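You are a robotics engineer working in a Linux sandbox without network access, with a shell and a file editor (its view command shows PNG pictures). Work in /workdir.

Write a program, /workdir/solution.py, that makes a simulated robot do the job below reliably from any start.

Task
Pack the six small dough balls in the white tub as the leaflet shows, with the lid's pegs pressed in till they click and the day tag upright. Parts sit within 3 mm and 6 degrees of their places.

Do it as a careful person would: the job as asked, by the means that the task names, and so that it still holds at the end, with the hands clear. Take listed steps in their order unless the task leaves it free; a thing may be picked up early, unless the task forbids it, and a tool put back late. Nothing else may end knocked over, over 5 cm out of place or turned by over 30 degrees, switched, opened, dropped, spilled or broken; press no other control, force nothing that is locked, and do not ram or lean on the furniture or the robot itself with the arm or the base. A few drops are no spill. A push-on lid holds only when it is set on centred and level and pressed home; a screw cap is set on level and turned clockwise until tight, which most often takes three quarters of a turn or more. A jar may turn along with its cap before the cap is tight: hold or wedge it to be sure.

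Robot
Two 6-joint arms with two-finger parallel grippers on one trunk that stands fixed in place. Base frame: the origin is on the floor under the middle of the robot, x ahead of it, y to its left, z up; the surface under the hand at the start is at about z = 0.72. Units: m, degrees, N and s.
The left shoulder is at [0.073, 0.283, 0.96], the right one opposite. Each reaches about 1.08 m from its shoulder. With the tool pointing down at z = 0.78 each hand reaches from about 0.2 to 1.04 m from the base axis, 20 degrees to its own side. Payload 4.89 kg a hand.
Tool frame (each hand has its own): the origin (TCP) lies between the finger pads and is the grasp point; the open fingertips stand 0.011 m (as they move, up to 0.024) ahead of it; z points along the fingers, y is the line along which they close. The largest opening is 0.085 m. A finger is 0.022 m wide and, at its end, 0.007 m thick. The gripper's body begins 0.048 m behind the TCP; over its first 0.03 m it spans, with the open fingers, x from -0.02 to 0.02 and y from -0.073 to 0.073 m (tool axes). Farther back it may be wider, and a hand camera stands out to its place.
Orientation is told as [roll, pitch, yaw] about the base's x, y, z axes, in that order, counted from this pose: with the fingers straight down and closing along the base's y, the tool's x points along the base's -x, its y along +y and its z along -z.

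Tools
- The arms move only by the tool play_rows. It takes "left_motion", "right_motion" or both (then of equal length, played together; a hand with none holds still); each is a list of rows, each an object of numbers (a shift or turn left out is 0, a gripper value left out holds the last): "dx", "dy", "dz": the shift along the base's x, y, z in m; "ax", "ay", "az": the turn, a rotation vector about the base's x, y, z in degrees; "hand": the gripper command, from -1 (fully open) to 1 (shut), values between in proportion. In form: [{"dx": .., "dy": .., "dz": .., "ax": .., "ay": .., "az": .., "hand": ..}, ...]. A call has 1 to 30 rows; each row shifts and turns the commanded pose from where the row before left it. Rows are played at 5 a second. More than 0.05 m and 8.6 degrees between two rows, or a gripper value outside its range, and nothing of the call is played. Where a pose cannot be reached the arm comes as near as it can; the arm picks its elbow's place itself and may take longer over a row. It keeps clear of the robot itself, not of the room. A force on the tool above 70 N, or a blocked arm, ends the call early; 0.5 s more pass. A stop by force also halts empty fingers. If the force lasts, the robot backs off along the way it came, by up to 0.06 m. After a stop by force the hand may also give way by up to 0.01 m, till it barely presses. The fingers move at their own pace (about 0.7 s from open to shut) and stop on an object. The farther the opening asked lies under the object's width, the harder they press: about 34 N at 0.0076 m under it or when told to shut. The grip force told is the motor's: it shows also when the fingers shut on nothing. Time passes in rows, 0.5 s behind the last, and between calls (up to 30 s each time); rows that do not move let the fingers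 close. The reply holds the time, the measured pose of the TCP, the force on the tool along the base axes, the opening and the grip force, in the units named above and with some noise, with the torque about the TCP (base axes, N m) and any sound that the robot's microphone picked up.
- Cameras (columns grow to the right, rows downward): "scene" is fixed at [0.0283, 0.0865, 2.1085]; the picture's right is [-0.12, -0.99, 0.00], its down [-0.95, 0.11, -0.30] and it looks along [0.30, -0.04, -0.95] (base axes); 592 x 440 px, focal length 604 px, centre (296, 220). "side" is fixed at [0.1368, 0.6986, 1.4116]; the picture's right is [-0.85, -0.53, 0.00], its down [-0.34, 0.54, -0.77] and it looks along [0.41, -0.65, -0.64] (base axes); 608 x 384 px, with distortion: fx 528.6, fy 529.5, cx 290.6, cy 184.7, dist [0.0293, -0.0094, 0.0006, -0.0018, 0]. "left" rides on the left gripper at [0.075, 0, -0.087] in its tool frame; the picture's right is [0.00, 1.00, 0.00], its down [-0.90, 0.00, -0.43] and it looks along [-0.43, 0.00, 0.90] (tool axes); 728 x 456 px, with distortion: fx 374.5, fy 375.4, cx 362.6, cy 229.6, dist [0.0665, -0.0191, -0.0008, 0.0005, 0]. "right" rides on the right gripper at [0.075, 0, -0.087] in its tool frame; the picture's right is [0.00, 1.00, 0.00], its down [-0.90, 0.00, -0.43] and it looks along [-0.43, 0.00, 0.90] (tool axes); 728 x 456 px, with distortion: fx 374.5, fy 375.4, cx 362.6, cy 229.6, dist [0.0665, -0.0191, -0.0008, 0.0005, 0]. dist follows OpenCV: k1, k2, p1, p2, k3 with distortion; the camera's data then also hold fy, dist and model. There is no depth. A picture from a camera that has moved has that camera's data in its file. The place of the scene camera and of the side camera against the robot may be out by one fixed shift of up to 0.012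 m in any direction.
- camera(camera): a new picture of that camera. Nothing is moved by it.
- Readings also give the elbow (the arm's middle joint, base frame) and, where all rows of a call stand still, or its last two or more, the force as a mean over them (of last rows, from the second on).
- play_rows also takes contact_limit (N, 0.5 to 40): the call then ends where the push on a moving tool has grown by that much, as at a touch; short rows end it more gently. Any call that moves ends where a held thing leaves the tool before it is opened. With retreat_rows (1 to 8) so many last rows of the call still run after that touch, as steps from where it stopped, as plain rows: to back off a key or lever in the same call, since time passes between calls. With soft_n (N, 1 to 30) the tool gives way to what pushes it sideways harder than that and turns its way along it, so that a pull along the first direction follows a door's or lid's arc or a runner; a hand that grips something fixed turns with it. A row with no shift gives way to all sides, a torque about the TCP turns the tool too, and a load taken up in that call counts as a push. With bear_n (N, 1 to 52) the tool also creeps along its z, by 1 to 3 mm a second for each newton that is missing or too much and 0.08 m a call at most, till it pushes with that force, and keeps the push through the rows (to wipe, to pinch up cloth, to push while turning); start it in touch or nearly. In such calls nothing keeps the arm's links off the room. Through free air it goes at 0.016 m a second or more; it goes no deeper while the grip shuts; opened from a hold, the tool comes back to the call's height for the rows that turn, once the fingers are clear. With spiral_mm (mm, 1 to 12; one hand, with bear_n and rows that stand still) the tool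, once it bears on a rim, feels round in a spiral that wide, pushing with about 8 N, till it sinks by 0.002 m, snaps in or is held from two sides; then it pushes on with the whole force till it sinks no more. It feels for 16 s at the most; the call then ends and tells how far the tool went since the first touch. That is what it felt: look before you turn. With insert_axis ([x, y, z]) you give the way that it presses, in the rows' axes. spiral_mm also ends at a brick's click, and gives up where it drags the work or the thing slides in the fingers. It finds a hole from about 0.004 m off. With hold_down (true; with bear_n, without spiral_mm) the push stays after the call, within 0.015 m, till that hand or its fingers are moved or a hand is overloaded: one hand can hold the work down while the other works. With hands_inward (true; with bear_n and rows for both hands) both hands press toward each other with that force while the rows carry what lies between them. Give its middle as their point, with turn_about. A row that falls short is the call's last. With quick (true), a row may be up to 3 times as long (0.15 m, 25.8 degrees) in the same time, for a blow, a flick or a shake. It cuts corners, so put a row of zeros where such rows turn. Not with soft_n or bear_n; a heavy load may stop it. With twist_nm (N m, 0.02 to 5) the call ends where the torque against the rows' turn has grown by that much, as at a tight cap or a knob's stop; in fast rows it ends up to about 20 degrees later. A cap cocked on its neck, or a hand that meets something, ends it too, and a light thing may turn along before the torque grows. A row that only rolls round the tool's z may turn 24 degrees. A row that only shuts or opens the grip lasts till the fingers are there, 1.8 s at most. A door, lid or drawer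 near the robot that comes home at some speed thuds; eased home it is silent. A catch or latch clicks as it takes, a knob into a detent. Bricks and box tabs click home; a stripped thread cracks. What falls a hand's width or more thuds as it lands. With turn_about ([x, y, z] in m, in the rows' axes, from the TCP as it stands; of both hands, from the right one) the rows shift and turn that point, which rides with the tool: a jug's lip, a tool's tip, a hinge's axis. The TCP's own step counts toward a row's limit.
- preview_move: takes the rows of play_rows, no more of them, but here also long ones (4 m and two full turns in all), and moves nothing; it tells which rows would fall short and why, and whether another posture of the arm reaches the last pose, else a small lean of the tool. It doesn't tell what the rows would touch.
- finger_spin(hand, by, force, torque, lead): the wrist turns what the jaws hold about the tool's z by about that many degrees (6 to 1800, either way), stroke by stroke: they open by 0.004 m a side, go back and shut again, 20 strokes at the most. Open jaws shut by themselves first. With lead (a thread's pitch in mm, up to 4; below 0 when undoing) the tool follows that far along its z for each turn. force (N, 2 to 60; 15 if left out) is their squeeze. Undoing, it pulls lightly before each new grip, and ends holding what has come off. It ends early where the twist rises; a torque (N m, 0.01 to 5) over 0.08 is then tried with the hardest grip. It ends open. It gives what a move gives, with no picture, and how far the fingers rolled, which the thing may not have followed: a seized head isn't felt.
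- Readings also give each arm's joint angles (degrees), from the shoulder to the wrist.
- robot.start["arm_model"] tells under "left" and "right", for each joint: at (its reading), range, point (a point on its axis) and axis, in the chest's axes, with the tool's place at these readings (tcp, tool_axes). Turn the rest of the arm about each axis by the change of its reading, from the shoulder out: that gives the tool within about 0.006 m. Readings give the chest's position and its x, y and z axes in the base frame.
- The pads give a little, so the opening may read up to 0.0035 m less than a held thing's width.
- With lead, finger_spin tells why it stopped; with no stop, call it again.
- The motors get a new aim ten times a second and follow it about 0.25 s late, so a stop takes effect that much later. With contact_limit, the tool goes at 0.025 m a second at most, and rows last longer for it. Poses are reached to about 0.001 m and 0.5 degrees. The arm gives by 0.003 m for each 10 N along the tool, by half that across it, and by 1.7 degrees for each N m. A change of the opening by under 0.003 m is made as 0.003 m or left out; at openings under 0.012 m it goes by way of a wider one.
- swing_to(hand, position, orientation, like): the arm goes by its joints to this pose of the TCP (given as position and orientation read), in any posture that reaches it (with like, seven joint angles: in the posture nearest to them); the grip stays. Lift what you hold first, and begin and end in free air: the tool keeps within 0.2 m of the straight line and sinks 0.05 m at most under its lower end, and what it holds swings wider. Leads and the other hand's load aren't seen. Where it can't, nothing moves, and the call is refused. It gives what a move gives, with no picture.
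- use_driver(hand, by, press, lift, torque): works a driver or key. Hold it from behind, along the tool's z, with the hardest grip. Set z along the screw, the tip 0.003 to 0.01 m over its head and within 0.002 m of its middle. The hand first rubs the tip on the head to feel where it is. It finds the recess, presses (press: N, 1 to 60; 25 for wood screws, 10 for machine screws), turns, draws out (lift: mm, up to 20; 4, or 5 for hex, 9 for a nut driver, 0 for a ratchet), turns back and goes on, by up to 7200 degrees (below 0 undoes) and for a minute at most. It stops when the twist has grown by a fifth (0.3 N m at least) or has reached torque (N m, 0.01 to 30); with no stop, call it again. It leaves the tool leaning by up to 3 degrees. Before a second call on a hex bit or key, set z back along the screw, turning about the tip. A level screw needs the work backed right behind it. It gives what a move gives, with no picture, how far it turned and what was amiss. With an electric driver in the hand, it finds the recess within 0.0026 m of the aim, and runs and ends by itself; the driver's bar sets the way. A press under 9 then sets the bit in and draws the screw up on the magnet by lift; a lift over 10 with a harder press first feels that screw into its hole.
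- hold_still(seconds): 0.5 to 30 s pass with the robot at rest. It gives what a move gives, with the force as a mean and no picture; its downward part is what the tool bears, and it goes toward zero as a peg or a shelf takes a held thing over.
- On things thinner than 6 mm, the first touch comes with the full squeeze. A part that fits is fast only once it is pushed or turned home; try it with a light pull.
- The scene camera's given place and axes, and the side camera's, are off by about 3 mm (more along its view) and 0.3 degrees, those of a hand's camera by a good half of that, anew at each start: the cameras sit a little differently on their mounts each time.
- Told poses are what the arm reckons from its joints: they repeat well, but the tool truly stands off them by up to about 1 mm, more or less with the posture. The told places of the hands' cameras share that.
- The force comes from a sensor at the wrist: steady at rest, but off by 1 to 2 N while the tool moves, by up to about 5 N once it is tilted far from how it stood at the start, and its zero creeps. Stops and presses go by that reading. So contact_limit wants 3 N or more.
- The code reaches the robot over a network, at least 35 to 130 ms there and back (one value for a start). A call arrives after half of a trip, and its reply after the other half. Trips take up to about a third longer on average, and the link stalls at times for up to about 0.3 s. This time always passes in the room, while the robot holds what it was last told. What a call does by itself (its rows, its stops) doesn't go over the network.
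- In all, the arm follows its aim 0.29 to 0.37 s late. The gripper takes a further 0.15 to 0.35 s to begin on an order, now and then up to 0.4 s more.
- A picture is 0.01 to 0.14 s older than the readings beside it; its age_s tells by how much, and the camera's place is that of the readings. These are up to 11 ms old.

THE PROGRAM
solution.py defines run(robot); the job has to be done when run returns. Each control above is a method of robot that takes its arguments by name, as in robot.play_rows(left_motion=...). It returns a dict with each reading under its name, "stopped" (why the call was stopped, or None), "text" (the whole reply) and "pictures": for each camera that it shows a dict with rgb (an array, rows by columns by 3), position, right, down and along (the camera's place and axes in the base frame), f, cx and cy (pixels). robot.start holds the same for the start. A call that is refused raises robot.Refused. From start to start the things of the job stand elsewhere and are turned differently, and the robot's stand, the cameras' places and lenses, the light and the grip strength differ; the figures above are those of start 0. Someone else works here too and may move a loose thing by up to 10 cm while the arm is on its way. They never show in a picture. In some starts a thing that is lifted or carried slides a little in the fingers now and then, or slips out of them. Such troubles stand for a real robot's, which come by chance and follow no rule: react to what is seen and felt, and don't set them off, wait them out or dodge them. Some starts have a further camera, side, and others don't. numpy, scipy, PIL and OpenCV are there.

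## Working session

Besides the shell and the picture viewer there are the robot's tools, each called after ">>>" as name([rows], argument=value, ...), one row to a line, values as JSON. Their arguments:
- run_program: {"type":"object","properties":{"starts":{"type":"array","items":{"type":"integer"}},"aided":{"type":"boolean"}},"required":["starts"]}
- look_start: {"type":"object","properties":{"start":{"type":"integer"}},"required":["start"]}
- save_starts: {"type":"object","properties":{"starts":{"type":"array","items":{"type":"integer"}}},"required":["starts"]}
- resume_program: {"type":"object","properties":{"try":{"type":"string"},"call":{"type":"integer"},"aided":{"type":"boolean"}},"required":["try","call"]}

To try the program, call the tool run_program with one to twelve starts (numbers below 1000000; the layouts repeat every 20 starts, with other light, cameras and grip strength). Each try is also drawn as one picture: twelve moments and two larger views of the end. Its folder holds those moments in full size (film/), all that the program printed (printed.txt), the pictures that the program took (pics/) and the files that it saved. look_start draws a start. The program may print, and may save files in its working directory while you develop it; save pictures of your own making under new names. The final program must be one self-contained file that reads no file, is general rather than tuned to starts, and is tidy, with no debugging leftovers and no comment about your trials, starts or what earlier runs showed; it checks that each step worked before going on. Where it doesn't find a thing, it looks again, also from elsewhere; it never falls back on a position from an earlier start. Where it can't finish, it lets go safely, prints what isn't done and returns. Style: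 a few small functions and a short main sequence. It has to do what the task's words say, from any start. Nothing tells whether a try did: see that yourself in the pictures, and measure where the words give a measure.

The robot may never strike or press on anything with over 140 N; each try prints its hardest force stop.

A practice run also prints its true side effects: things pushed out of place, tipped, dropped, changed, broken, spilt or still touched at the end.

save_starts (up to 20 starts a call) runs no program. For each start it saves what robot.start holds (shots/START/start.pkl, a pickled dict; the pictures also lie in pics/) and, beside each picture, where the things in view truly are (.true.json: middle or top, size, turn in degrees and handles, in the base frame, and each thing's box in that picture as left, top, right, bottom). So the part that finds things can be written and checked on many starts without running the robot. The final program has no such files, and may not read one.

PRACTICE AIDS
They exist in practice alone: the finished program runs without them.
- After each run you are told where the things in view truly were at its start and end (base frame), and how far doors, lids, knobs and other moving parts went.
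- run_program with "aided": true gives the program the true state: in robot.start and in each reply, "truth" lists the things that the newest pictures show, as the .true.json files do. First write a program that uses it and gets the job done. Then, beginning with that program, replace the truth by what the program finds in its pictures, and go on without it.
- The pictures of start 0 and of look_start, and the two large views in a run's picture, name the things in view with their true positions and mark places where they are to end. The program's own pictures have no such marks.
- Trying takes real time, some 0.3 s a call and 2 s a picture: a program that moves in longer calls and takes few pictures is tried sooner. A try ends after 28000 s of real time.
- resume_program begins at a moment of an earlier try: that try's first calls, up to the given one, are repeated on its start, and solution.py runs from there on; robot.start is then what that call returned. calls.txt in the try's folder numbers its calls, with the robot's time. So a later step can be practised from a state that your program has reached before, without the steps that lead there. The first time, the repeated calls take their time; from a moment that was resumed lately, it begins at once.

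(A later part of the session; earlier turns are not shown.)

```bash
cd /workdir; cat src/3_arm.py src/4_job.py; cat dev/tools.py dev/t2.py dev/t1.py
```

```text
# ---------------------------------------------------------------- moving

class Arm:
    """One arm, its gripper and its camera."""

    def __init__(self, robot, side):
        self.robot, self.side = robot, side
        self.reply = robot.start
        self.aim = self.pose
        self.mount = inv(self.pose) @ camera_pose(robot.start["pictures"][side])
        self.fix = np.eye(4)
        self.opening = 85

    def reading(self, name):
        return np.array(self.reply[f"{self.side}_{name}"])

    @property
    def pose(self):
        return pose(*self.reading("position") * 1000, *self.reading("orientation")[::-1])

    @property
    def gap(self):
        return float(self.reading("finger_gap")) * 1000

    def play(self, rows, **options):
        self.reply = self.robot.play_rows(**{f"{self.side}_motion": rows}, **options)
        return self.reply["stopped"]

    def move(self, goal, opening=None, step=35, touch=None):
        """Go straight to a pose. Returns why it stopped short, if it did."""
        a, b = numbers(self.aim), numbers(goal)
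        count = int(max(norm(b[:3] - a[:3]) / step, abs(b[3:] - a[3:]).sum() / 8)) + 1
        path = [pose(*p) for p in np.linspace(a, b, count + 1)]
        rows = [dict(zip(("dx", "dy", "dz", "ax", "ay", "az"),
                         np.r_[(Q - P)[:3, 3] / 1000, turn_of(Q @ inv(P))].tolist()))
                for P, Q in zip(path, path[1:])] + [{}]
        if opening is not None and opening != self.opening:
            self.opening = opening
            rows[0]["hand"] = float(np.clip(1 - opening / 42.65, -1, 1))
        options = {"contact_limit": touch} if touch else {}
        for first in range(0, len(rows), 30):
            if self.play(rows[first:first + 30], **options):
                self.aim = self.pose
                return self.reply["stopped"]
        self.aim = goal
        return None

    def grip(self, opening):
        self.opening = opening
        if self.play([{"hand": float(np.clip(1 - opening / 42.65, -1, 1))}, {}]):
            self.aim = self.pose

    def travel(self, goal, opening=None, clear=130):
        """Go to a pose over a way that keeps the TCP at least clear above the table."""
        level = max(TABLE + clear, min(self.aim[2, 3], goal[2, 3]))
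        for T in (self.aim, goal):
            if T[2, 3] < level - 1:
                self.move(raised(T, level - T[2, 3]), opening if T is goal else None)
        return self.move(goal, opening)

    def look(self):
        view = View(self.robot.camera(camera=self.side)["pictures"][self.side], self.fix)
        view.hand = view.told @ inv(self.mount)
        view.hide(gripper(self.gap), view.hand, margin=7)
        return view


def truth(arm, name):
    return [(t['centre'],t['yaw'],t['tilt']) for t in arm.reply.get('truth',[]) if name in t['name']]
def st(arm,t=''):
    r=arm.reply
    print(' ',t,r['clock'],numbers(arm.pose).round(1).tolist(),'F',arm.reading('force'),'M',arm.reading('moment'),'gap',round(arm.gap,1),arm.reading('grip_force'),r['stopped'],[l for l in r['text'].split('\n') if 'sound' in l or 'click' in l])
def over(T,h,yaw=0,dx=0,dy=0): return pose(T[0,3],T[1,3],TABLE+h,yaw)@pose(dx,dy)
def near_yaw(T,want,period=180): return want+wrap(numbers(T)[YAW]-want,period)
def facing(T,want): return pose(*T[:3,3],near_yaw(T,want))
def search(view,shape,z,n=6):
    out=[]
    for T in likely_places(view,shape,pose(z=TABLE+z),n):
        T=fit([view],shape,T,reach=10 if view.blind.any() else 4); out.append((match(view,shape,T),T))
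    out.sort(key=lambda c:-c[0]); print(shape.name,[(round(m,2),numbers(T)[[0,1,3]].round(1).tolist()) for m,T in out])
    return out
def refit(arm,shape,T,reach=6,free=None):
    v=arm.look(); P=fit([v],shape,T,free,reach=reach); print('  refit',shape.name,numbers(inv(T)@P).round(2).tolist(),round(match(v,shape,P),2)); return P
def calib(arm,tub):
    views=[]
    for h,yaw,dx,dy in [(190,0,0,0),(150,-90,0,0),(130,0,20,50),(130,0,20,-50),(150,90,0,0)]:
        arm.travel(over(tub,h,yaw,dx,dy)); views.append(arm.look())
    arm.fix,tub=calibrate(views,TUB,tub); print('fix',numbers(arm.fix).round(2),numbers(tub).round(2),[round(match(v,TUB,tub),2) for v in views]); return tub
def take(arm,T,grip,opening,close=0):
    G=T@grip
    arm.travel(raised(G,45),opening); arm.move(G,touch=6); st(arm,'down'); arm.grip(close); st(arm,'shut')
    held=inv(arm.pose)@T; print('  held',numbers(held).round(2))
    arm.move(raised(G,30),step=8); st(arm,'up'); return held
def square(held):
    n=numbers(held); return pose(n[0],0,n[2],round(n[3]/90)*90)
def insert(arm,G,depth,touch=10,extra=1.5):
    arm.move(raised(G,depth)); st(arm,'over'); print('  err',numbers(inv(raised(G,depth))@arm.pose).round(2))
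    arm.move(raised(G,-extra),step=5,touch=touch); st(arm,'in'); print('  err',numbers(inv(G)@arm.pose).round(2))
def run(robot):
    R,L=Arm(robot,'right'),Arm(robot,'left')
    for a,s in((R,-1),(L,1)):
        a.move(raised(a.aim,max(0,1030-a.aim[2,3]))); a.move(pose(480,s*520,1030))
    scene=View(robot.camera(camera='scene')['pictures']['scene'])
    tub=search(scene,TUB,0,3)[0][1]
    tub=calib(R,tub)
    for shape,want,place,grip in [(LONG,90,pose(z=4),pose(z=38.3)),(SHORT,0,pose(36,0,4,90),pose(-20,0,38.3)),(SHORT,0,pose(-36,0,4,90),pose(-20,0,38.3))]:
        R.travel(tub@pose(0,-150,200,90),85); T=search(R.look(),shape,6)[0][1]
        R.travel(over(T,130,near_yaw(T,90)-90,30)); T=facing(refit(R,shape,T),90)
        held=square(take(R,T,grip,16))
        G=facing(tub@place,want)@inv(held)
        R.travel(raised(G,110)); tub=refit(R,TUB,tub)
        G=facing(tub@place,want)@inv(held)
        insert(R,G,52); R.grip(12); R.move(raised(R.aim,80)); st(R,'out')
    R.travel(over(tub,160),85); tub=refit(R,TUB,tub)
    R.travel(pose(480,-520,950))
    tubL=calib(L,tub)
    L.travel(tub@pose(-280,-50,260,90)); balls=[T for m,T in search(L.look(),BALL,4,8)[:6]]
    yaw0=near_yaw(tub,0,90)
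    for T,(u,v) in zip(balls,itertools.product((72,0,-72),(37,-37))):
        L.travel(over(T,120,yaw0+45),66); T=refit(L,BALL,T)
        T=pose(*T[:3,3],yaw0+45)
        held=take(L,T,pose(z=33.5),66,45)
        G=pose(*put(tubL,np.array([u,v,4])),yaw0+45)@pose(z=33.5)
        L.travel(raised(G,90)); v_=L.look(); B=fit([v_],BALL,v_.hand@held,(X,Y,Z)); print('  inhand',numbers(inv(v_.hand)@B).round(1),match(v_,BALL,B))
        insert(L,G,50,5,0); L.grip(54); st(L,'open'); L.move(raised(L.aim,50),step=8)
    L.travel(over(tub,160),85); v=L.look()
    for u,w in itertools.product((72,0,-72),(37,-37)): print(numbers(inv(tubL)@fit([v],BALL,tubL@pose(u,w,4)))[:3].round(1))
    L.travel(pose(480,520,950))
    R.travel(tub@pose(250,0,260,90)); T=facing(search(R.look(),LID,0,2)[0][1],0)
    R.travel(over(T,190,90)); T=refit(R,LID,T)
    R.travel(over(tub,160)); tub=refit(R,TUB,tub)
    held=square(take(R,T,pose(z=38.3),30))
    G=facing(tub@pose(z=45),90)@inv(held)
    R.travel(raised(G,50)); R.look()
    insert(R,G,12); R.grip(28); R.move(raised(R.aim,80))
    R.travel(over(tub,200),85); lid=refit(R,LID,tub@pose(z=45),free=range(6)); refit(R,POCKET,tub,free=(X,Y))
    for u in (-124,124):
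        R.travel(tub@pose(230,-220,200,90),85); T=search(R.look(),PEG,5,3)[0][1]
        R.travel(over(T,90,90),32); T=refit(R,PEG,T); T=pose(*T[:3,3],90)
        held=square(take(R,T,pose(z=43),32))
        G=pose(*put(tub,np.array([u,0,40])),90)@inv(held)
        R.travel(raised(G,40)); v_=R.look(); B=fit([v_],PEG,v_.hand@held,(X,Y,Z)); print('  inhand',numbers(inv(v_.hand)@B).round(1),match(v_,PEG,B))
        insert(R,G,20,8); R.look(); R.move(raised(G,-12),step=2,touch=40); st(R,'press'); print(R.reply['text'][-400:]); R.look()
        R.move(R.pose); R.grip(28); R.move(raised(R.aim,50)); R.look(); print(truth(R,'peg'),truth(R,'tub'))
    R.travel(tub@pose(230,-220,200,90),85); T=search(R.look(),TAG,5,3)[0][1]
    R.travel(over(T,100,0,-20)); T=facing(refit(R,TAG,T),-90)
    held=take(R,T,pose(0,-4,50,90),54)
    G=tub@pose(0,POCKET_Y,9)@inv(held)
    R.travel(raised(G,50)); v_=R.look(); B=fit([v_],TAG,v_.hand@held,range(6)); print('  inhand',numbers(inv(v_.hand)@B).round(1),match(v_,TAG,B))
    insert(R,G,20,8); R.grip(50); R.move(raised(R.aim,80)); R.travel(over(tub,200),85); R.look()
import glob,json,pickle,sys,os
for f in sorted(glob.glob('/workdir/src/[12]_*.py')): exec(open(f).read())
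np.set_printoptions(suppress=True,precision=2,linewidth=200)
def pic(f):
    p=json.load(open(f[:-4]+'.json')); p['rgb']=cv2.imread(f)[:,:,::-1]; return p
def handview(f,fix=np.eye(4),gap=85,mount=None):
    v=View(pic(f),fix)
    if mount is None:
        d=pickle.load(open('/workdir/shots/%d/start.pkl'%(int(f.split('_start')[1].split('/')[0])%20),'rb')); s='left' if 'left' in f else 'right'
        mount=inv(pose(*np.array(d[s+'_position'])*1000,*d[s+'_orientation'][::-1]))@camera_pose(d['pictures'][s])
    v.hand=v.told@inv(mount); v.hide(gripper(gap),v.hand,margin=4); return v
def draw(v,items,sc=1.3,crop=None,label=''):
    im=cv2.resize(v.rgb[:,:,::-1],None,fx=sc,fy=sc,interpolation=cv2.INTER_CUBIC)
    cs,_=cv2.findContours(cv2.resize(v.blind,None,fx=sc,fy=sc),cv2.RETR_LIST,cv2.CHAIN_APPROX_SIMPLE); cv2.drawContours(im,cs,-1,(255,0,255),1)
    allp=[]
    for sh,T in items:
        P,n,shown=outline(v,sh,T); uv=(v.project(put(T,P[shown]))+.5)*sc; allp.append(uv)
        for u in uv: cv2.circle(im,tuple(u.astype(int)),1,(0,0,255) if sh.colour is not RED else (255,255,0),-1)
        e=edges(v,sh,T,2.5); ins=v.at(v.coloured(sh.colour),e.pixels-1.5*e.ways)
        for u,i in zip((e.pixels+.5)*sc,ins): cv2.circle(im,tuple(u.astype(int)),1,(0,255,0) if i else (0,255,255),-1)
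    if crop:
        c=np.vstack(allp); c=(c.min(0)+c.max(0))/2 if len(c) else np.array(im.shape[1::-1])/2
        x,y=np.clip(c-np.array(crop)/2,0,np.maximum(np.array(im.shape[1::-1])-crop,0)).astype(int); im=im[y:y+crop[1],x:x+crop[0]]
    if v.rgb.shape[1]==728: im=im[::-1,::-1]
    im=np.ascontiguousarray(im); cv2.putText(im,label,(4,14),0,.5,(0,255,255),1); return im
def tile(ims,W=1800,out='/workdir/pics/a.png'):
    rows=[[]]
    for i in ims:
        if sum(j.shape[1] for j in rows[-1])+i.shape[1]>W: rows.append([])
        rows[-1].append(i)
    o=[]
    for r in rows:
        h=max(i.shape[0] for i in r); R=np.hstack([np.pad(i,((0,h-i.shape[0]),(0,0),(0,0))) for i in r]); o.append(np.pad(R,((0,3),(0,W-R.shape[1]),(0,0))))
    cv2.imwrite(out,np.vstack(o))
from tools import *
d='/workdir/runs/005_start0/pics/'; FR=pose(0.13,1.56,0.29,-0.23,0.12,-0.12); FL=pose(2.28,-0.57,0.14,-0.15,-0.19,-0.1)
ims=[]
def one(n,gap,sh,T,held=False,sc=1.5):
    f=glob.glob(d+'%03d_*.png'%n)[0]; v=handview(f,FL if 'left' in f else FR,gap)
    if held: T=v.hand@T
    ims.append(draw(v,[(sh,T)],sc,(600,430),f'{n} {match(v,sh,T):.2f}'))
one(23,85,LONG,pose(392.7,-34.2,726,-90.6),sc=1.3)
one(33,4,LONG,pose(-.44,0,-38.8),True)
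one(55,4,SHORT,pose(20.9,0,-38.4),True)
one(116,46,BALL,pose(.5,0,-33.1),True)
one(104,66,BALL,pose(448.4,178.8,724))
one(242,16,LID,pose(.9,0,-38.8),True,.8)
one(265,18,PEG,pose(-.4,0,-43.6),True,2.5)
one(306,85,TAG,pose(285.4,-298.2,725,-85.7),sc=2.5)
one(254,32,PEG,pose(278.2,-201.6,725),sc=2.5)
tile(ims)
import pickle,json,glob,time,sys
exec(open('src/1_shapes.py').read()+open('src/2_vision.py').read())
names={'tub':'white dough tub','long divider':'long divider','short divider':'short divider','dough ball':'small dough ball','lid':'blue tub lid','peg':'red locking peg','day tag':'yellow day tag'}
for s in range(20):
    d=pickle.load(open(f'shots/{s}/start.pkl','rb')); v=View(d['pictures']['scene'])
    th=[t for f in glob.glob(f'shots/{s}/pics/*.true.json') for t in json.load(open(f))['things']]
    o=f'{s} '; t0=time.time()
    for sh,z,n in [(TUB,0,1),(LONG,6,1),(SHORT,6,2),(BALL,4,6),(LID,0,1),(PEG,5,2),(TAG,5,1)]:
        good=[];bad=[]
        for T in likely_places(v,sh,pose(z=TABLE+z),n+3):
            T=fit([v],sh,T,reach=4); m=match(v,sh,T)
            e=min(norm(np.array(t['centre'][:2])*1000-T[:2,3]) for t in th if t['name']==names[sh.name])
            (good if e<26 else bad).append(m)
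        good=sorted(good)[::-1][:n]
        o+=f"| {sh.name[:5]} {len(good)} {min(good,default=0):.2f}/{max(bad,default=0):.2f} "
    print(o,round(time.time()-t0,1))
```

```bash
cd /workdir; cat runs/005_start0/printed.txt | cut -c1-220 | head -150; ls runs/005_start0 runs/005_start0/pics | head -30; cat dev/mont.py; cat shots/0/pics/000_scene.true.json | head -c 2500
```

```text
tub [(0.88, [544.0, -35.0, -93.0]), (0.24, [545.2, -9.9, -93.2]), (0.17, [443.7, -443.8, 0.2])]
fix [ 0.13  1.56  0.29 -0.23  0.12 -0.12] [542.14 -37.1  720.   -93.11   0.     0.  ] [0.94, 0.69, 0.83, 0.85, 0.81]
long divider [(0.39, [392.5, -34.2, -90.6]), (0.16, [392.7, -12.4, -90.6]), (0.12, [392.0, -79.1, -90.5]), (0.11, [392.2, -57.3, -90.6]), (0.09, [392.9, 8.8, -90.6]), (0.08, [361.0, -66.8, -90.6])]
  refit long divider [0.2, -0.03, 0.0, -0.04, 0.0, 0.0] 0.28
  down 37.4 [393.0, -34.1, 764.8, 89.5, -0.1, 0.1] F [ 0.  -0.1  0.7] M [0.03 0.   0.02] gap 15.5 0.0 None []
  shut 39.0 [393.0, -34.1, 764.8, 89.5, -0.2, 0.1] F [-0.1 -0.1  0.7] M [ 0.02 -0.01  0.01] gap 4.0 29.5 None []
  held [ -0.44   0.5  -38.8   -0.12   0.2   -0.1 ]
  up 40.7 [392.7, -34.3, 795.1, 89.5, -0.1, 0.1] F [-0.5  0.3 -0.7] M [-0.04 -0.07 -0.01] gap 4.0 30.3 None []
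  refit tub [-0.61, -0.09, 0.0, 0.03, 0.0, 0.0] 0.85
  over 45.2 [542.1, -36.2, 815.8, 87.0, 0.0, -0.1] F [-0.4  0.2 -0.1] M [-0.02 -0.05  0.  ] gap 4.0 29.8 None []
  err [-0.15  0.    1.    0.08  0.   -0.1 ]
  in 48.2 [542.2, -35.9, 763.0, 87.0, -0.1, -0.1] F [-0.1  0.7  2. ] M [-0.02 -0.1   0.07] gap 4.0 29.8 None []
  err [ 0.15 -0.08  0.2   0.08 -0.1  -0.1 ]
  out 51.1 [542.4, -35.7, 842.2, 87.0, -0.1, -0.1] F [-0.5  0.4 -0.1] M [-0.06 -0.08  0.  ] gap 12.0 0.1 None []
short divider [(0.73, [320.8, -33.5, -90.5]), (0.31, [356.8, -33.7, -90.6]), (0.2, [321.0, -14.0, -90.5]), (0.19, [320.6, -53.0, -90.6]), (0.09, [356.5, -59.6, -90.5]), (0.04, [359.5, -9.5, -93.2])]
  refit short divider [0.29, -0.37, 0.0, -0.06, 0.0, 0.0] 0.28
  down 65.0 [320.8, -54.8, 764.4, 89.3, -0.1, -0.1] F [-0.5  0.1  0.9] M [ 0.   -0.08  0.02] gap 16.0 0.0 None []
  shut 66.4 [320.8, -54.7, 764.4, 89.3, -0.1, -0.1] F [-0.4  0.   0.6] M [ 0.01 -0.06  0.02] gap 4.0 30.5 None []
  held [ 20.88   0.71 -38.44   0.1    0.1    0.1 ]
  up 68.1 [320.8, -54.8, 794.2, 89.3, -0.1, -0.1] F [-0.4  0.1 -0.9] M [ 0.   -0.06  0.  ] gap 4.0 30.4 None []
  refit tub [0.25, 0.15, 0.0, -0.02, 0.0, 0.0] 0.91
  over 74.0 [520.2, -72.5, 815.1, -3.2, -0.1, -0.2] F [-0.5 -0.1  0.3] M [ 0.02 -0.08  0.01] gap 4.0 30.4 None []
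  err [ 0.83 -0.89  0.66 -0.1  -0.1  -0.2 ]
  in 77.1 [520.1, -72.5, 762.3, -3.2, -0.1, -0.1] F [-2.6 -0.9  6.3] M [0.01 0.06 0.03] gap 4.0 30.7 None []
  err [ 0.73 -0.9  -0.14 -0.1  -0.1  -0.1 ]
  out 80.2 [520.2, -72.7, 841.2, -3.2, -0.1, -0.2] F [-0.7 -0.1 -0.4] M [ 0.01 -0.1   0.  ] gap 12.0 0.1 None []
short divider [(0.35, [356.7, -33.9, -90.6]), (0.13, [537.4, -73.1, -3.2]), (0.12, [356.9, -12.4, -90.7]), (0.1, [567.4, -74.7, -3.2]), (0.09, [356.2, -78.8, -90.5]), (0.09, [356.4, -61.0, -90.5])]
  refit short divider [0.12, -0.22, 0.0, -0.01, 0.0, 0.0] 0.28
  down 92.7 [357.7, -55.9, 764.3, 89.7, 0.2, 0.1] F [-0.5 -0.1  0.6] M [ 0.02 -0.08  0.02] gap 16.0 0.1 None []
  shut 94.2 [357.7, -55.9, 764.4, 89.7, 0.1, 0.1] F [-0.5  0.1  0.6] M [ 0.   -0.07  0.02] gap 4.0 30.0 None []
  held [ 21.92   1.29 -38.36  -0.31  -0.1   -0.1 ]
  up 95.8 [358.0, -55.7, 794.7, 89.7, 0.2, 0.1] F [-0.8  0.1 -0.7] M [-0.02 -0.11 -0.01] gap 4.0 30.4 None []
  refit tub [0.15, 0.09, 0.0, -0.07, 0.0, 0.0] 0.85
  over 101.1 [522.2, 0.8, 813.9, -3.3, 0.2, 0.0] F [-1.   0.1  0.3] M [-0.03 -0.14  0.02] gap 0.0 27.5 None []
  err [-0.25  0.53 -0.46 -0.13  0.2  -0.  ]
  in 104.2 [522.2, 0.8, 760.7, -3.2, 0.1, -0.0] F [-0.8 -0.2  0.4] M [ 0.03 -0.12  0.03] gap 0.0 26.9 None []
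  err [-0.25  0.53 -1.66 -0.03  0.1   0.  ]
  out 107.3 [522.2, 0.5, 840.4, -3.2, 0.1, -0.0] F [-0.7 -0.1 -0.3] M [ 0.01 -0.1   0.  ] gap 12.0 0.1 None []
  refit tub [-0.05, 0.02, 0.0, 0.05, 0.0, 0.0] 0.91
fix [ 2.28 -0.57  0.14 -0.15 -0.19 -0.1 ] [542.71 -36.44 720.   -93.12   0.     0.  ] [0.89, 0.68, 0.86, 0.89, 0.76]
dough ball [(0.81, [448.4, 179.8, 0.0]), (0.79, [527.9, 174.4, 0.0]), (0.74, [533.3, 253.9, 0.0]), (0.42, [453.8, 259.3, 0.0]), (0.09, [383.3, 8.9, 0.0]), (0.08, [384.0, 39.1, 0.0]), (0.0, [420.2, 12.6, 0.0])]
  refit dough ball [-0.05, -1.01, 0.0, 0.0, 0.0, 0.0] 0.57
  down 143.1 [447.9, 178.3, 756.6, 42.0, -0.3, -0.0] F [0.4 0.9 0.4] M [-0.12  0.05  0.03] gap 66.5 0.0 None []
  shut 145.2 [447.9, 178.2, 757.1, 42.0, -0.3, -0.0] F [0.2 0.7 0.5] M [-0.1   0.05  0.03] gap 46.0 1.6 None []
  held [  0.53   0.14 -33.1   -0.13   0.3   -0.  ]
  up 146.9 [448.7, 178.3, 786.7, 42.0, -0.3, -0.0] F [ 0.6  0.2 -1. ] M [-0.03  0.08 -0.01] gap 46.0 1.5 None []
  inhand [ -0.7  -0.4 -32.5  -0.1   0.3  -0. ] 0.10608944291176563
  over 153.4 [575.2, -110.8, 806.3, 42.0, -0.1, -0.0] F [ 0.   0.1 -0.4] M [-0.01  0.    0.03] gap 46.0 1.8 None []
  err [-0.7   0.02 -1.2   0.13 -0.1   0.  ]
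  in 156.5 [575.5, -110.9, 757.5, 42.0, -0.1, -0.0] F [ 0.3 -0.1  0.5] M [-0.01  0.06  0.02] gap 46.0 2.0 None []
  err [-0.54 -0.25  0.    0.13 -0.1   0.  ]
  open 157.9 [575.5, -110.9, 757.6, 42.0, -0.1, -0.0] F [0.4 0.  0.8] M [-0.01  0.06  0.02] gap 53.5 0.1 None []
  refit dough ball [0.35, -0.84, 0.0, 0.0, 0.0, 0.0] 0.39
  down 171.3 [528.4, 173.2, 757.1, 42.0, -0.1, -0.0] F [0.6 0.1 0.6] M [-0.02  0.09  0.01] gap 65.5 0.0 None []
  shut 172.9 [528.4, 173.1, 758.3, 42.0, -0.1, -0.0] F [0.6 0.1 2.9] M [-0.03  0.08  0.01] gap 46.0 3.9 None []
  held [  0.13   0.5  -34.3   -0.13   0.1   -0.  ]
  up 174.6 [528.1, 173.1, 786.6, 42.0, -0.1, -0.0] F [ 1.   0.6 -0.6] M [-0.08  0.13 -0.02] gap 46.0 3.2 None []
  inhand [  1.4  -0.  -36.2  -0.1   0.1  -0. ] 0.06524530947939645
  over 180.9 [502.2, -106.9, 807.0, 42.0, -0.1, -0.0] F [0.5 0.1 0. ] M [-0.02  0.07  0.02] gap 46.0 2.8 None []
  err [-0.12 -0.67 -0.5   0.13 -0.1   0.  ]
  in 184.0 [502.4, -107.1, 757.9, 42.0, -0.1, 0.1] F [-0.4  0.   0.9] M [-0.02  0.01  0.03] gap 46.0 3.0 None []
  err [-0.11 -0.95  0.4   0.13 -0.1   0.1 ]
  open 185.4 [502.6, -107.1, 756.8, 42.0, -0.1, 0.1] F [ 0.3  0.2 -0.2] M [-0.03  0.06  0.04] gap 53.5 0.1 None []
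  refit dough ball [0.18, -0.72, 0.0, 0.0, 0.0, 0.0] 0.37
  down 199.2 [533.6, 253.3, 756.9, 42.0, -0.1, 0.1] F [0.  0.2 0.3] M [-0.02  0.    0.02] gap 65.5 0.2 None []
  shut 200.6 [533.8, 253.2, 758.0, 42.0, -0.1, -0.0] F [0.  0.8 2.7] M [-0.08  0.05  0.02] gap 46.0 3.6 None []
  held [ -0.28   0.23 -34.    -0.13   0.1   -0.  ]
  up 202.3 [533.6, 253.3, 786.8, 42.0, -0.1, 0.1] F [ 0.4  0.3 -0.7] M [-0.03  0.06  0.  ] gap 46.0 3.2 None []
  inhand [ -1.5  -0.8 -32.5  -0.1   0.1  -0. ] 0.0889476875806333
  over 208.6 [579.9, -38.5, 806.3, 42.0, -0.1, 0.1] F [0.4 0.2 0.1] M [-0.01  0.06  0.02] gap 46.0 2.9 None []
  err [ 0.16 -0.2  -1.2   0.13 -0.1   0.1 ]
  in 211.7 [580.1, -38.7, 757.9, 42.0, -0.1, 0.1] F [0.4 0.3 1.9] M [-0.02  0.11  0.  ] gap 46.0 3.1 None []
  err [ 0.17 -0.48  0.4   0.13 -0.1   0.1 ]
  open 213.5 [580.0, -38.6, 756.9, 42.0, -0.1, 0.1] F [ 0.6 -0.3  0. ] M [0.05 0.09 0.01] gap 53.5 0.1 None []
  refit dough ball [-0.21, -0.83, 0.0, 0.0, 0.0, 0.0] 0.39
  down 227.1 [453.2, 258.5, 756.7, 42.0, -0.1, 0.1] F [ 0.4 -0.5  0.7] M [0.08 0.07 0.01] gap 65.5 0.0 None []
  shut 228.7 [453.3, 258.5, 757.7, 42.0, -0.1, -0.0] F [-0.3 -0.4  3.3] M [0.07 0.04 0.  ] gap 46.0 3.7 None []
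  held [  0.15  -0.2  -33.7   -0.13   0.1   -0.  ]
  up 230.4 [454.2, 258.4, 786.7, 42.0, -0.1, 0.1] F [ 0.3 -0.2 -0.9] M [0.02 0.05 0.  ] gap 46.0 2.2 None []
  inhand [  0.5  -0.  -34.2  -0.1   0.1  -0. ] 0.08039461348260495
  over 236.7 [505.9, -33.8, 806.2, 42.0, -0.1, 0.1] F [ 0.2  0.1 -0.2] M [-0.02  0.03  0.01] gap 46.0 2.5 None []
  err [ 0.52  0.38 -1.3   0.13 -0.1   0.1 ]
  in 239.8 [505.9, -33.7, 757.6, 42.0, -0.1, 0.1] F [0.2 0.3 2. ] M [0.02 0.1  0.02] gap 46.0 3.2 None []
  err [ 0.59  0.45  0.1   0.13 -0.1   0.1 ]
  open 241.2 [505.7, -33.6, 756.6, 42.0, -0.1, 0.1] F [0.6 0.2 0.2] M [-0.03  0.09  0.02] gap 53.5 0.1 None []
  refit dough ball [-1.34, -0.14, 0.0, 0.0, 0.0, 0.0] 0.01
  down 253.6 [382.3, 9.6, 756.5, 42.0, -0.1, 0.1] F [0.3 0.6 1.1] M [-0.02  0.06  0.03] gap 65.5 0.4 None []
  shut 255.0 [382.1, 9.7, 759.0, 42.0, 0.0, 0.5] F [-1.2  1.7  7.4] M [ 0.04  0.18 -0.01] gap 45.2 2.1 None []
  held [ -0.73  -0.91 -34.99  -0.13  -0.    -0.5 ]
  up 256.7 [382.9, 10.0, 786.6, 42.0, -0.1, 0.1] F [ 0.9  0.3 -0.6] M [-0.05  0.14  0.01] gap 44.7 0.0 None []
  inhand [ -0.7  -0.9 -35.   -0.1  -0.   -0.5] 0.0
  over 262.4 [583.8, 34.0, 806.4, 42.0, -0.1, 0.1] F [0.8 0.  0.7] M [0.01 0.13 0.02] gap 44.7 0.0 None []
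  err [ 0.54  0.27 -1.1   0.13 -0.1   0.1 ]
  in 265.5 [584.3, 33.9, 756.7, 42.0, -0.1, 0.1] F [0.3 0.2 1. ] M [-0.04  0.06  0.02] gap 44.7 0.1 None []
  err [ 0.85 -0.14 -0.8   0.13 -0.1   0.1 ]
  open 266.9 [584.3, 33.8, 756.7, 42.0, -0.1, 0.2] F [ 0.3 -0.4  1. ] M [-0.02  0.04  0.02] gap 53.5 0.2 None []
  refit dough ball [-3.2, -9.23, 0.0, 0.0, 0.0, 0.0] 0.01
  down 279.7 [380.9, 30.2, 756.2, 42.0, -0.1, 0.1] F [0.4 0.5 0.5] M [-0.08  0.06  0.04] gap 65.5 0.0 None []
  shut 281.1 [381.5, 29.5, 759.4, 42.0, -0.2, -0.4] F [ 0.6 -1.   6.1] M [-0.17 -0.07  0.02] gap 45.2 1.2 None []
  held [ -0.43   1.   -35.39  -0.13   0.2    0.4 ]
  up 282.8 [381.3, 30.6, 786.2, 42.0, -0.1, 0.1] F [0.7 0.5 0.1] M [-0.08  0.12 -0.01] gap 44.7 0.1 None []
  inhand [ -0.4   1.  -35.4  -0.1   0.2   0.4] 0.0
  over 288.1 [509.7, 38.0, 805.9, 42.0, -0.1, 0.2] F [ 0.6  0.3 -0.2] M [-0.05  0.09  0.03] gap 44.7 0.0 None []
  err [ 0.37  0.39 -1.6   0.13 -0.1   0.2 ]
  in 291.2 [510.2, 37.4, 756.9, 42.0, -0.1, 0.1] F [0.3 0.5 0.4] M [-0.08  0.04  0.01] gap 44.7 0.1 None []
  err [ 0.34 -0.39 -0.6   0.13 -0.1   0.1 ]
  open 292.6 [510.2, 37.4, 757.0, 42.0, -0.1, 0.1] F [0.3 0.5 0.4] M [-0.07  0.05  0.02] gap 53.5 0.1 None []
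[67.9 35.   4. ]
[ 71.9 -37.1   4. ]
[-0.4 36.7  4. ]
[ -1.7 -37.4   4. ]
[-76.3  34.2   4. ]
[-68.5 -33.4   4. ]
lid [(0.86, [479.9, -284.8, -2.3]), (0.14, [540.1, -287.2, -2.2])]
  refit lid [-0.24, 0.08, 0.0, 0.02, 0.0, 0.0] 0.86
  refit tub [-0.04, -0.27, 0.0, 0.02, 0.0, 0.0] 0.93
  down 318.8 [478.9, -284.3, 758.8, -2.4, 0.1, -0.1] F [-0.3 -0.2  0.6] M [ 0.04 -0.04  0.03] gap 30.5 0.0 None []
  shut 320.4 [478.8, -284.3, 758.8, -2.4, 0.1, -0.1] F [ 0.1 -0.2  0.3] M [0.02 0.01 0.02] gap 16.0 33.9 None []
  held [  0.93  -0.3  -38.8    0.13  -0.1    0.1 ]
  up 322.1 [478.8, -284.3, 788.5, -2.4, 0.1, -0.1] F [-0.3 -0.1 -1.7] M [ 0.02 -0.05  0.  ] gap 16.0 34.1 None []
  over 327.9 [541.4, -37.3, 815.8, 86.8, 0.1, -0.2] F [-0.2 -0.3 -0.8] M [ 0.05 -0.03  0.03] gap 16.0 34.4 None []
  err [ 0.39  0.64  0.   -0.09  0.1  -0.2 ]
  in 329.4 [541.7, -37.8, 803.8, 86.9, 0.1, -0.1] F [ 0.5 -1.8  2.1] M [ 0.13 -0.18  0.12] gap 16.0 33.5 None []
  err [-0.09  0.31  0.    0.01  0.1  -0.1 ]
  refit lid [-0.82, -0.55, -0.26, -0.0, 0.1, -0.02] 0.83
  refit tag pocket [-0.66, -0.09, 0.0, 0.0, 0.0, 0.0] 0.88
peg [(0.48, [278.2, -201.6, 0.0]), (0.39, [281.3, -244.5, 0.0])]
  refit peg [-0.04, 0.01, 0.0, 0.0, 0.0, 0.0] 0.55
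  down 349.9 [278.0, -201.2, 768.5, 90.0, 0.0, 0.1] F [-0.3  0.   0.7] M [ 0.   -0.04  0.02] gap 31.5 0.2 None []
  shut 351.6 [278.0, -201.2, 768.6, 90.0, 0.0, 0.1] F [-0.3 -0.2  1.1] M [ 0.03 -0.05  0.02] gap 18.0 33.7 None []
  held [ -0.42  -0.2  -43.6   -0.     0.    -0.1 ]
  up 353.3 [277.9, -201.2, 798.2, 90.0, 0.0, 0.1] F [-0.7 -0.1 -0.3] M [ 0.01 -0.1   0.  ] gap 18.0 33.8 None []
  inhand [  0.9  -0.2 -46.2   0.    0.    0. ] 0.22022135114563912
  over 360.0 [549.2, 88.1, 823.7, 90.0, 0.0, 0.1] F [-0.7  0.1  0.8] M [-0.01 -0.09  0.01] gap 18.0 33.9 None []
  err [ 0.65 -0.4   0.1   0.    0.    0.1 ]
  in 361.6 [549.7, 87.8, 812.4, 90.0, 0.3, 0.1] F [-0.8 -2.7 -3.5] M [-0.08 -0.07  0.01] gap 18.0 33.3 stopped in row 5 (right hand): the force on the tool changed by as much as was asked; the commanded pose now lies on 
  err [ 0.35 -0.9   8.8  -0.    0.3   0.1 ]
  press 364.7 [549.7, 88.2, 802.3, 90.0, -0.6, -0.5] F [-2.  -2.7 19. ] M [-0.04  0.02  0.02] gap 18.0 33.7 None []
ce: [-2.0, -2.7, 19.0]
right_moment: [-0.04, 0.02, 0.02]
right_finger_gap: 0.018
right_grip_force: 33.7
right_joint angles: [35.1, 40.9, 0.0, 86.5, 128.1, 89.8, -54.9]
right_elbow: [0.2841, -0.254, 1.281]
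right joints allow a turn about the tool's z of: [230.0, -120.0]
chest position: [-0.0003, -0.0002, 0.96]
chest axes: [[1.0, 0.0, 0.0004], [0.0, 1.0, 0.0001], [-0.0004, -0.0001, 1.0]]
heard: snap
[([0.55, 0.087, 0.775], 95.0, 1), ([0.282, -0.245, 0.741], 94.0, 0)] [([0.534, -0.036, 0.746], -93.0, 0), ([0.542, -0.036, 0.781], 87.0, 0)]
peg [(0.39, [281.3, -244.5, 0.0])]
runs/005_start0:
calls.txt
film
film.png
pics
printed.txt
solution.py

runs/005_start0/pics:
000_left.json
000_left.png
000_right.json
000_right.png
000_scene.json
000_scene.png
000_side.json
000_side.png
006_scene.json
006_scene.png
008_right.json
008_right.png
011_right.json
011_right.png
013_right.json
013_right.png
015_right.json
015_right.png
018_right.json
018_right.png
020_right.json
import sys,cv2,numpy as np
out=sys.argv[1]; cols=int(sys.argv[2]); sc=float(sys.argv[3]); fs=sys.argv[4:]
ims=[]
for f in fs:
    im=cv2.imread(f)
    if im.shape[1]==728: im=im[::-1,::-1]
    im=cv2.resize(np.ascontiguousarray(im),None,fx=sc,fy=sc,interpolation=cv2.INTER_CUBIC if sc>1 else cv2.INTER_AREA)
    cv2.putText(im,f.split('/')[-1],(5,18),0,0.55,(0,255,255),1); ims.append(im)
h=max(i.shape[0] for i in ims); w=max(i.shape[1] for i in ims)
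W=np.zeros((h*((len(ims)+cols-1)//cols),w*cols,3),np.uint8)
for k,i in enumerate(ims): W[k//cols*h:k//cols*h+i.shape[0],k%cols*w:k%cols*w+i.shape[1]]=i
cv2.imwrite(out,W)
{"time_s": 0.0, "things": [{"name": "white dough tub", "centre": [0.534, -0.037, 0.746], "size": [0.272, 0.17, 0.052], "yaw": -93.0, "tilt": 0, "foot_top_z": [0.72, 0.772], "box": [264, 146, 379, 223]}, {"name": "long divider", "centre": [0.393, -0.035, 0.743], "size": [0.213, 0.004, 0.034], "yaw": -91.0, "tilt": 0, "foot_top_z": [0.726, 0.76], "box": [283, 234, 374, 249]}, {"name": "short divider", "centre": [0.357, -0.034, 0.743], "size": [0.143, 0.004, 0.034], "yaw": -91.0, "tilt": 0, "foot_top_z": [0.726, 0.76], "box": [300, 250, 361, 262]}, {"name": "short divider", "centre": [0.321, -0.034, 0.743], "size": [0.143, 0.004, 0.034], "yaw": -91.0, "tilt": 0, "foot_top_z": [0.726, 0.76], "box": [301, 265, 363, 277]}, {"name": "small dough ball", "centre": [0.374, 0.264, 0.741], "size": [0.052, 0.052, 0.034], "yaw": 86.0, "tilt": 0, "foot_top_z": [0.724, 0.757], "box": [191, 253, 213, 275]}, {"name": "small dough ball", "centre": [0.369, 0.184, 0.741], "size": [0.052, 0.052, 0.034], "yaw": 136.0, "tilt": 0, "foot_top_z": [0.724, 0.757], "box": [226, 252, 248, 274]}, {"name": "small dough ball", "centre": [0.454, 0.258, 0.741], "size": [0.052, 0.052, 0.034], "yaw": -174.0, "tilt": 0, "foot_top_z": [0.724, 0.757], "box": [191, 221, 213, 242]}, {"name": "small dough ball", "centre": [0.449, 0.178, 0.741], "size": [0.052, 0.052, 0.034], "yaw": -124.0, "tilt": 0, "foot_top_z": [0.724, 0.757], "box": [225, 219, 247, 241]}, {"name": "small dough ball", "centre": [0.534, 0.253, 0.741], "size": [0.052, 0.052, 0.034], "yaw": -74.0, "tilt": 0, "foot_top_z": [0.724, 0.757], "box": [191, 189, 213, 210]}, {"name": "small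 dough ball", "centre": [0.528, 0.173, 0.741], "size": [0.052, 0.052, 0.034], "yaw": -24.0, "tilt": 0, "foot_top_z": [0.724, 0.757], "box": [224, 188, 246, 209]}, {"name": "blue tub lid", "centre": [0.48, -0.286, 0.736], "size": [0.272, 0.152, 0.032], "yaw": -2.0, "tilt": 0, "foot_top_z": [0.72, 0.752], "box": [388, 145, 463, 251]}, {"name": "yellow day tag", "centre": [0.286, -0.299, 0.748], "size": [0.04, 0.004, 0.046], "yaw": -86.0, "tilt": 0, "foot_top_z": [0.725, 0.771], "box": [438, 267, 459, 276]}, {"name": "red locking peg", "centre": [0.279, -0.202, 0.741], "size": [0.018, 0.018, 0.032], "yaw": 94.0, "tilt": 0, "foot_top_z": [0.725, 0.756], "box": [403, 275, 411, 284]}, {"name": "red locking peg", "centre": [0.282, -0.245, 0.741], "size": [0.018, 0.018, 0.032], "yaw": 94.0, "tilt": 0, "foot_top_z": [0.725, 0.756], "box": [421, 272, 430, 281]}, {"
```

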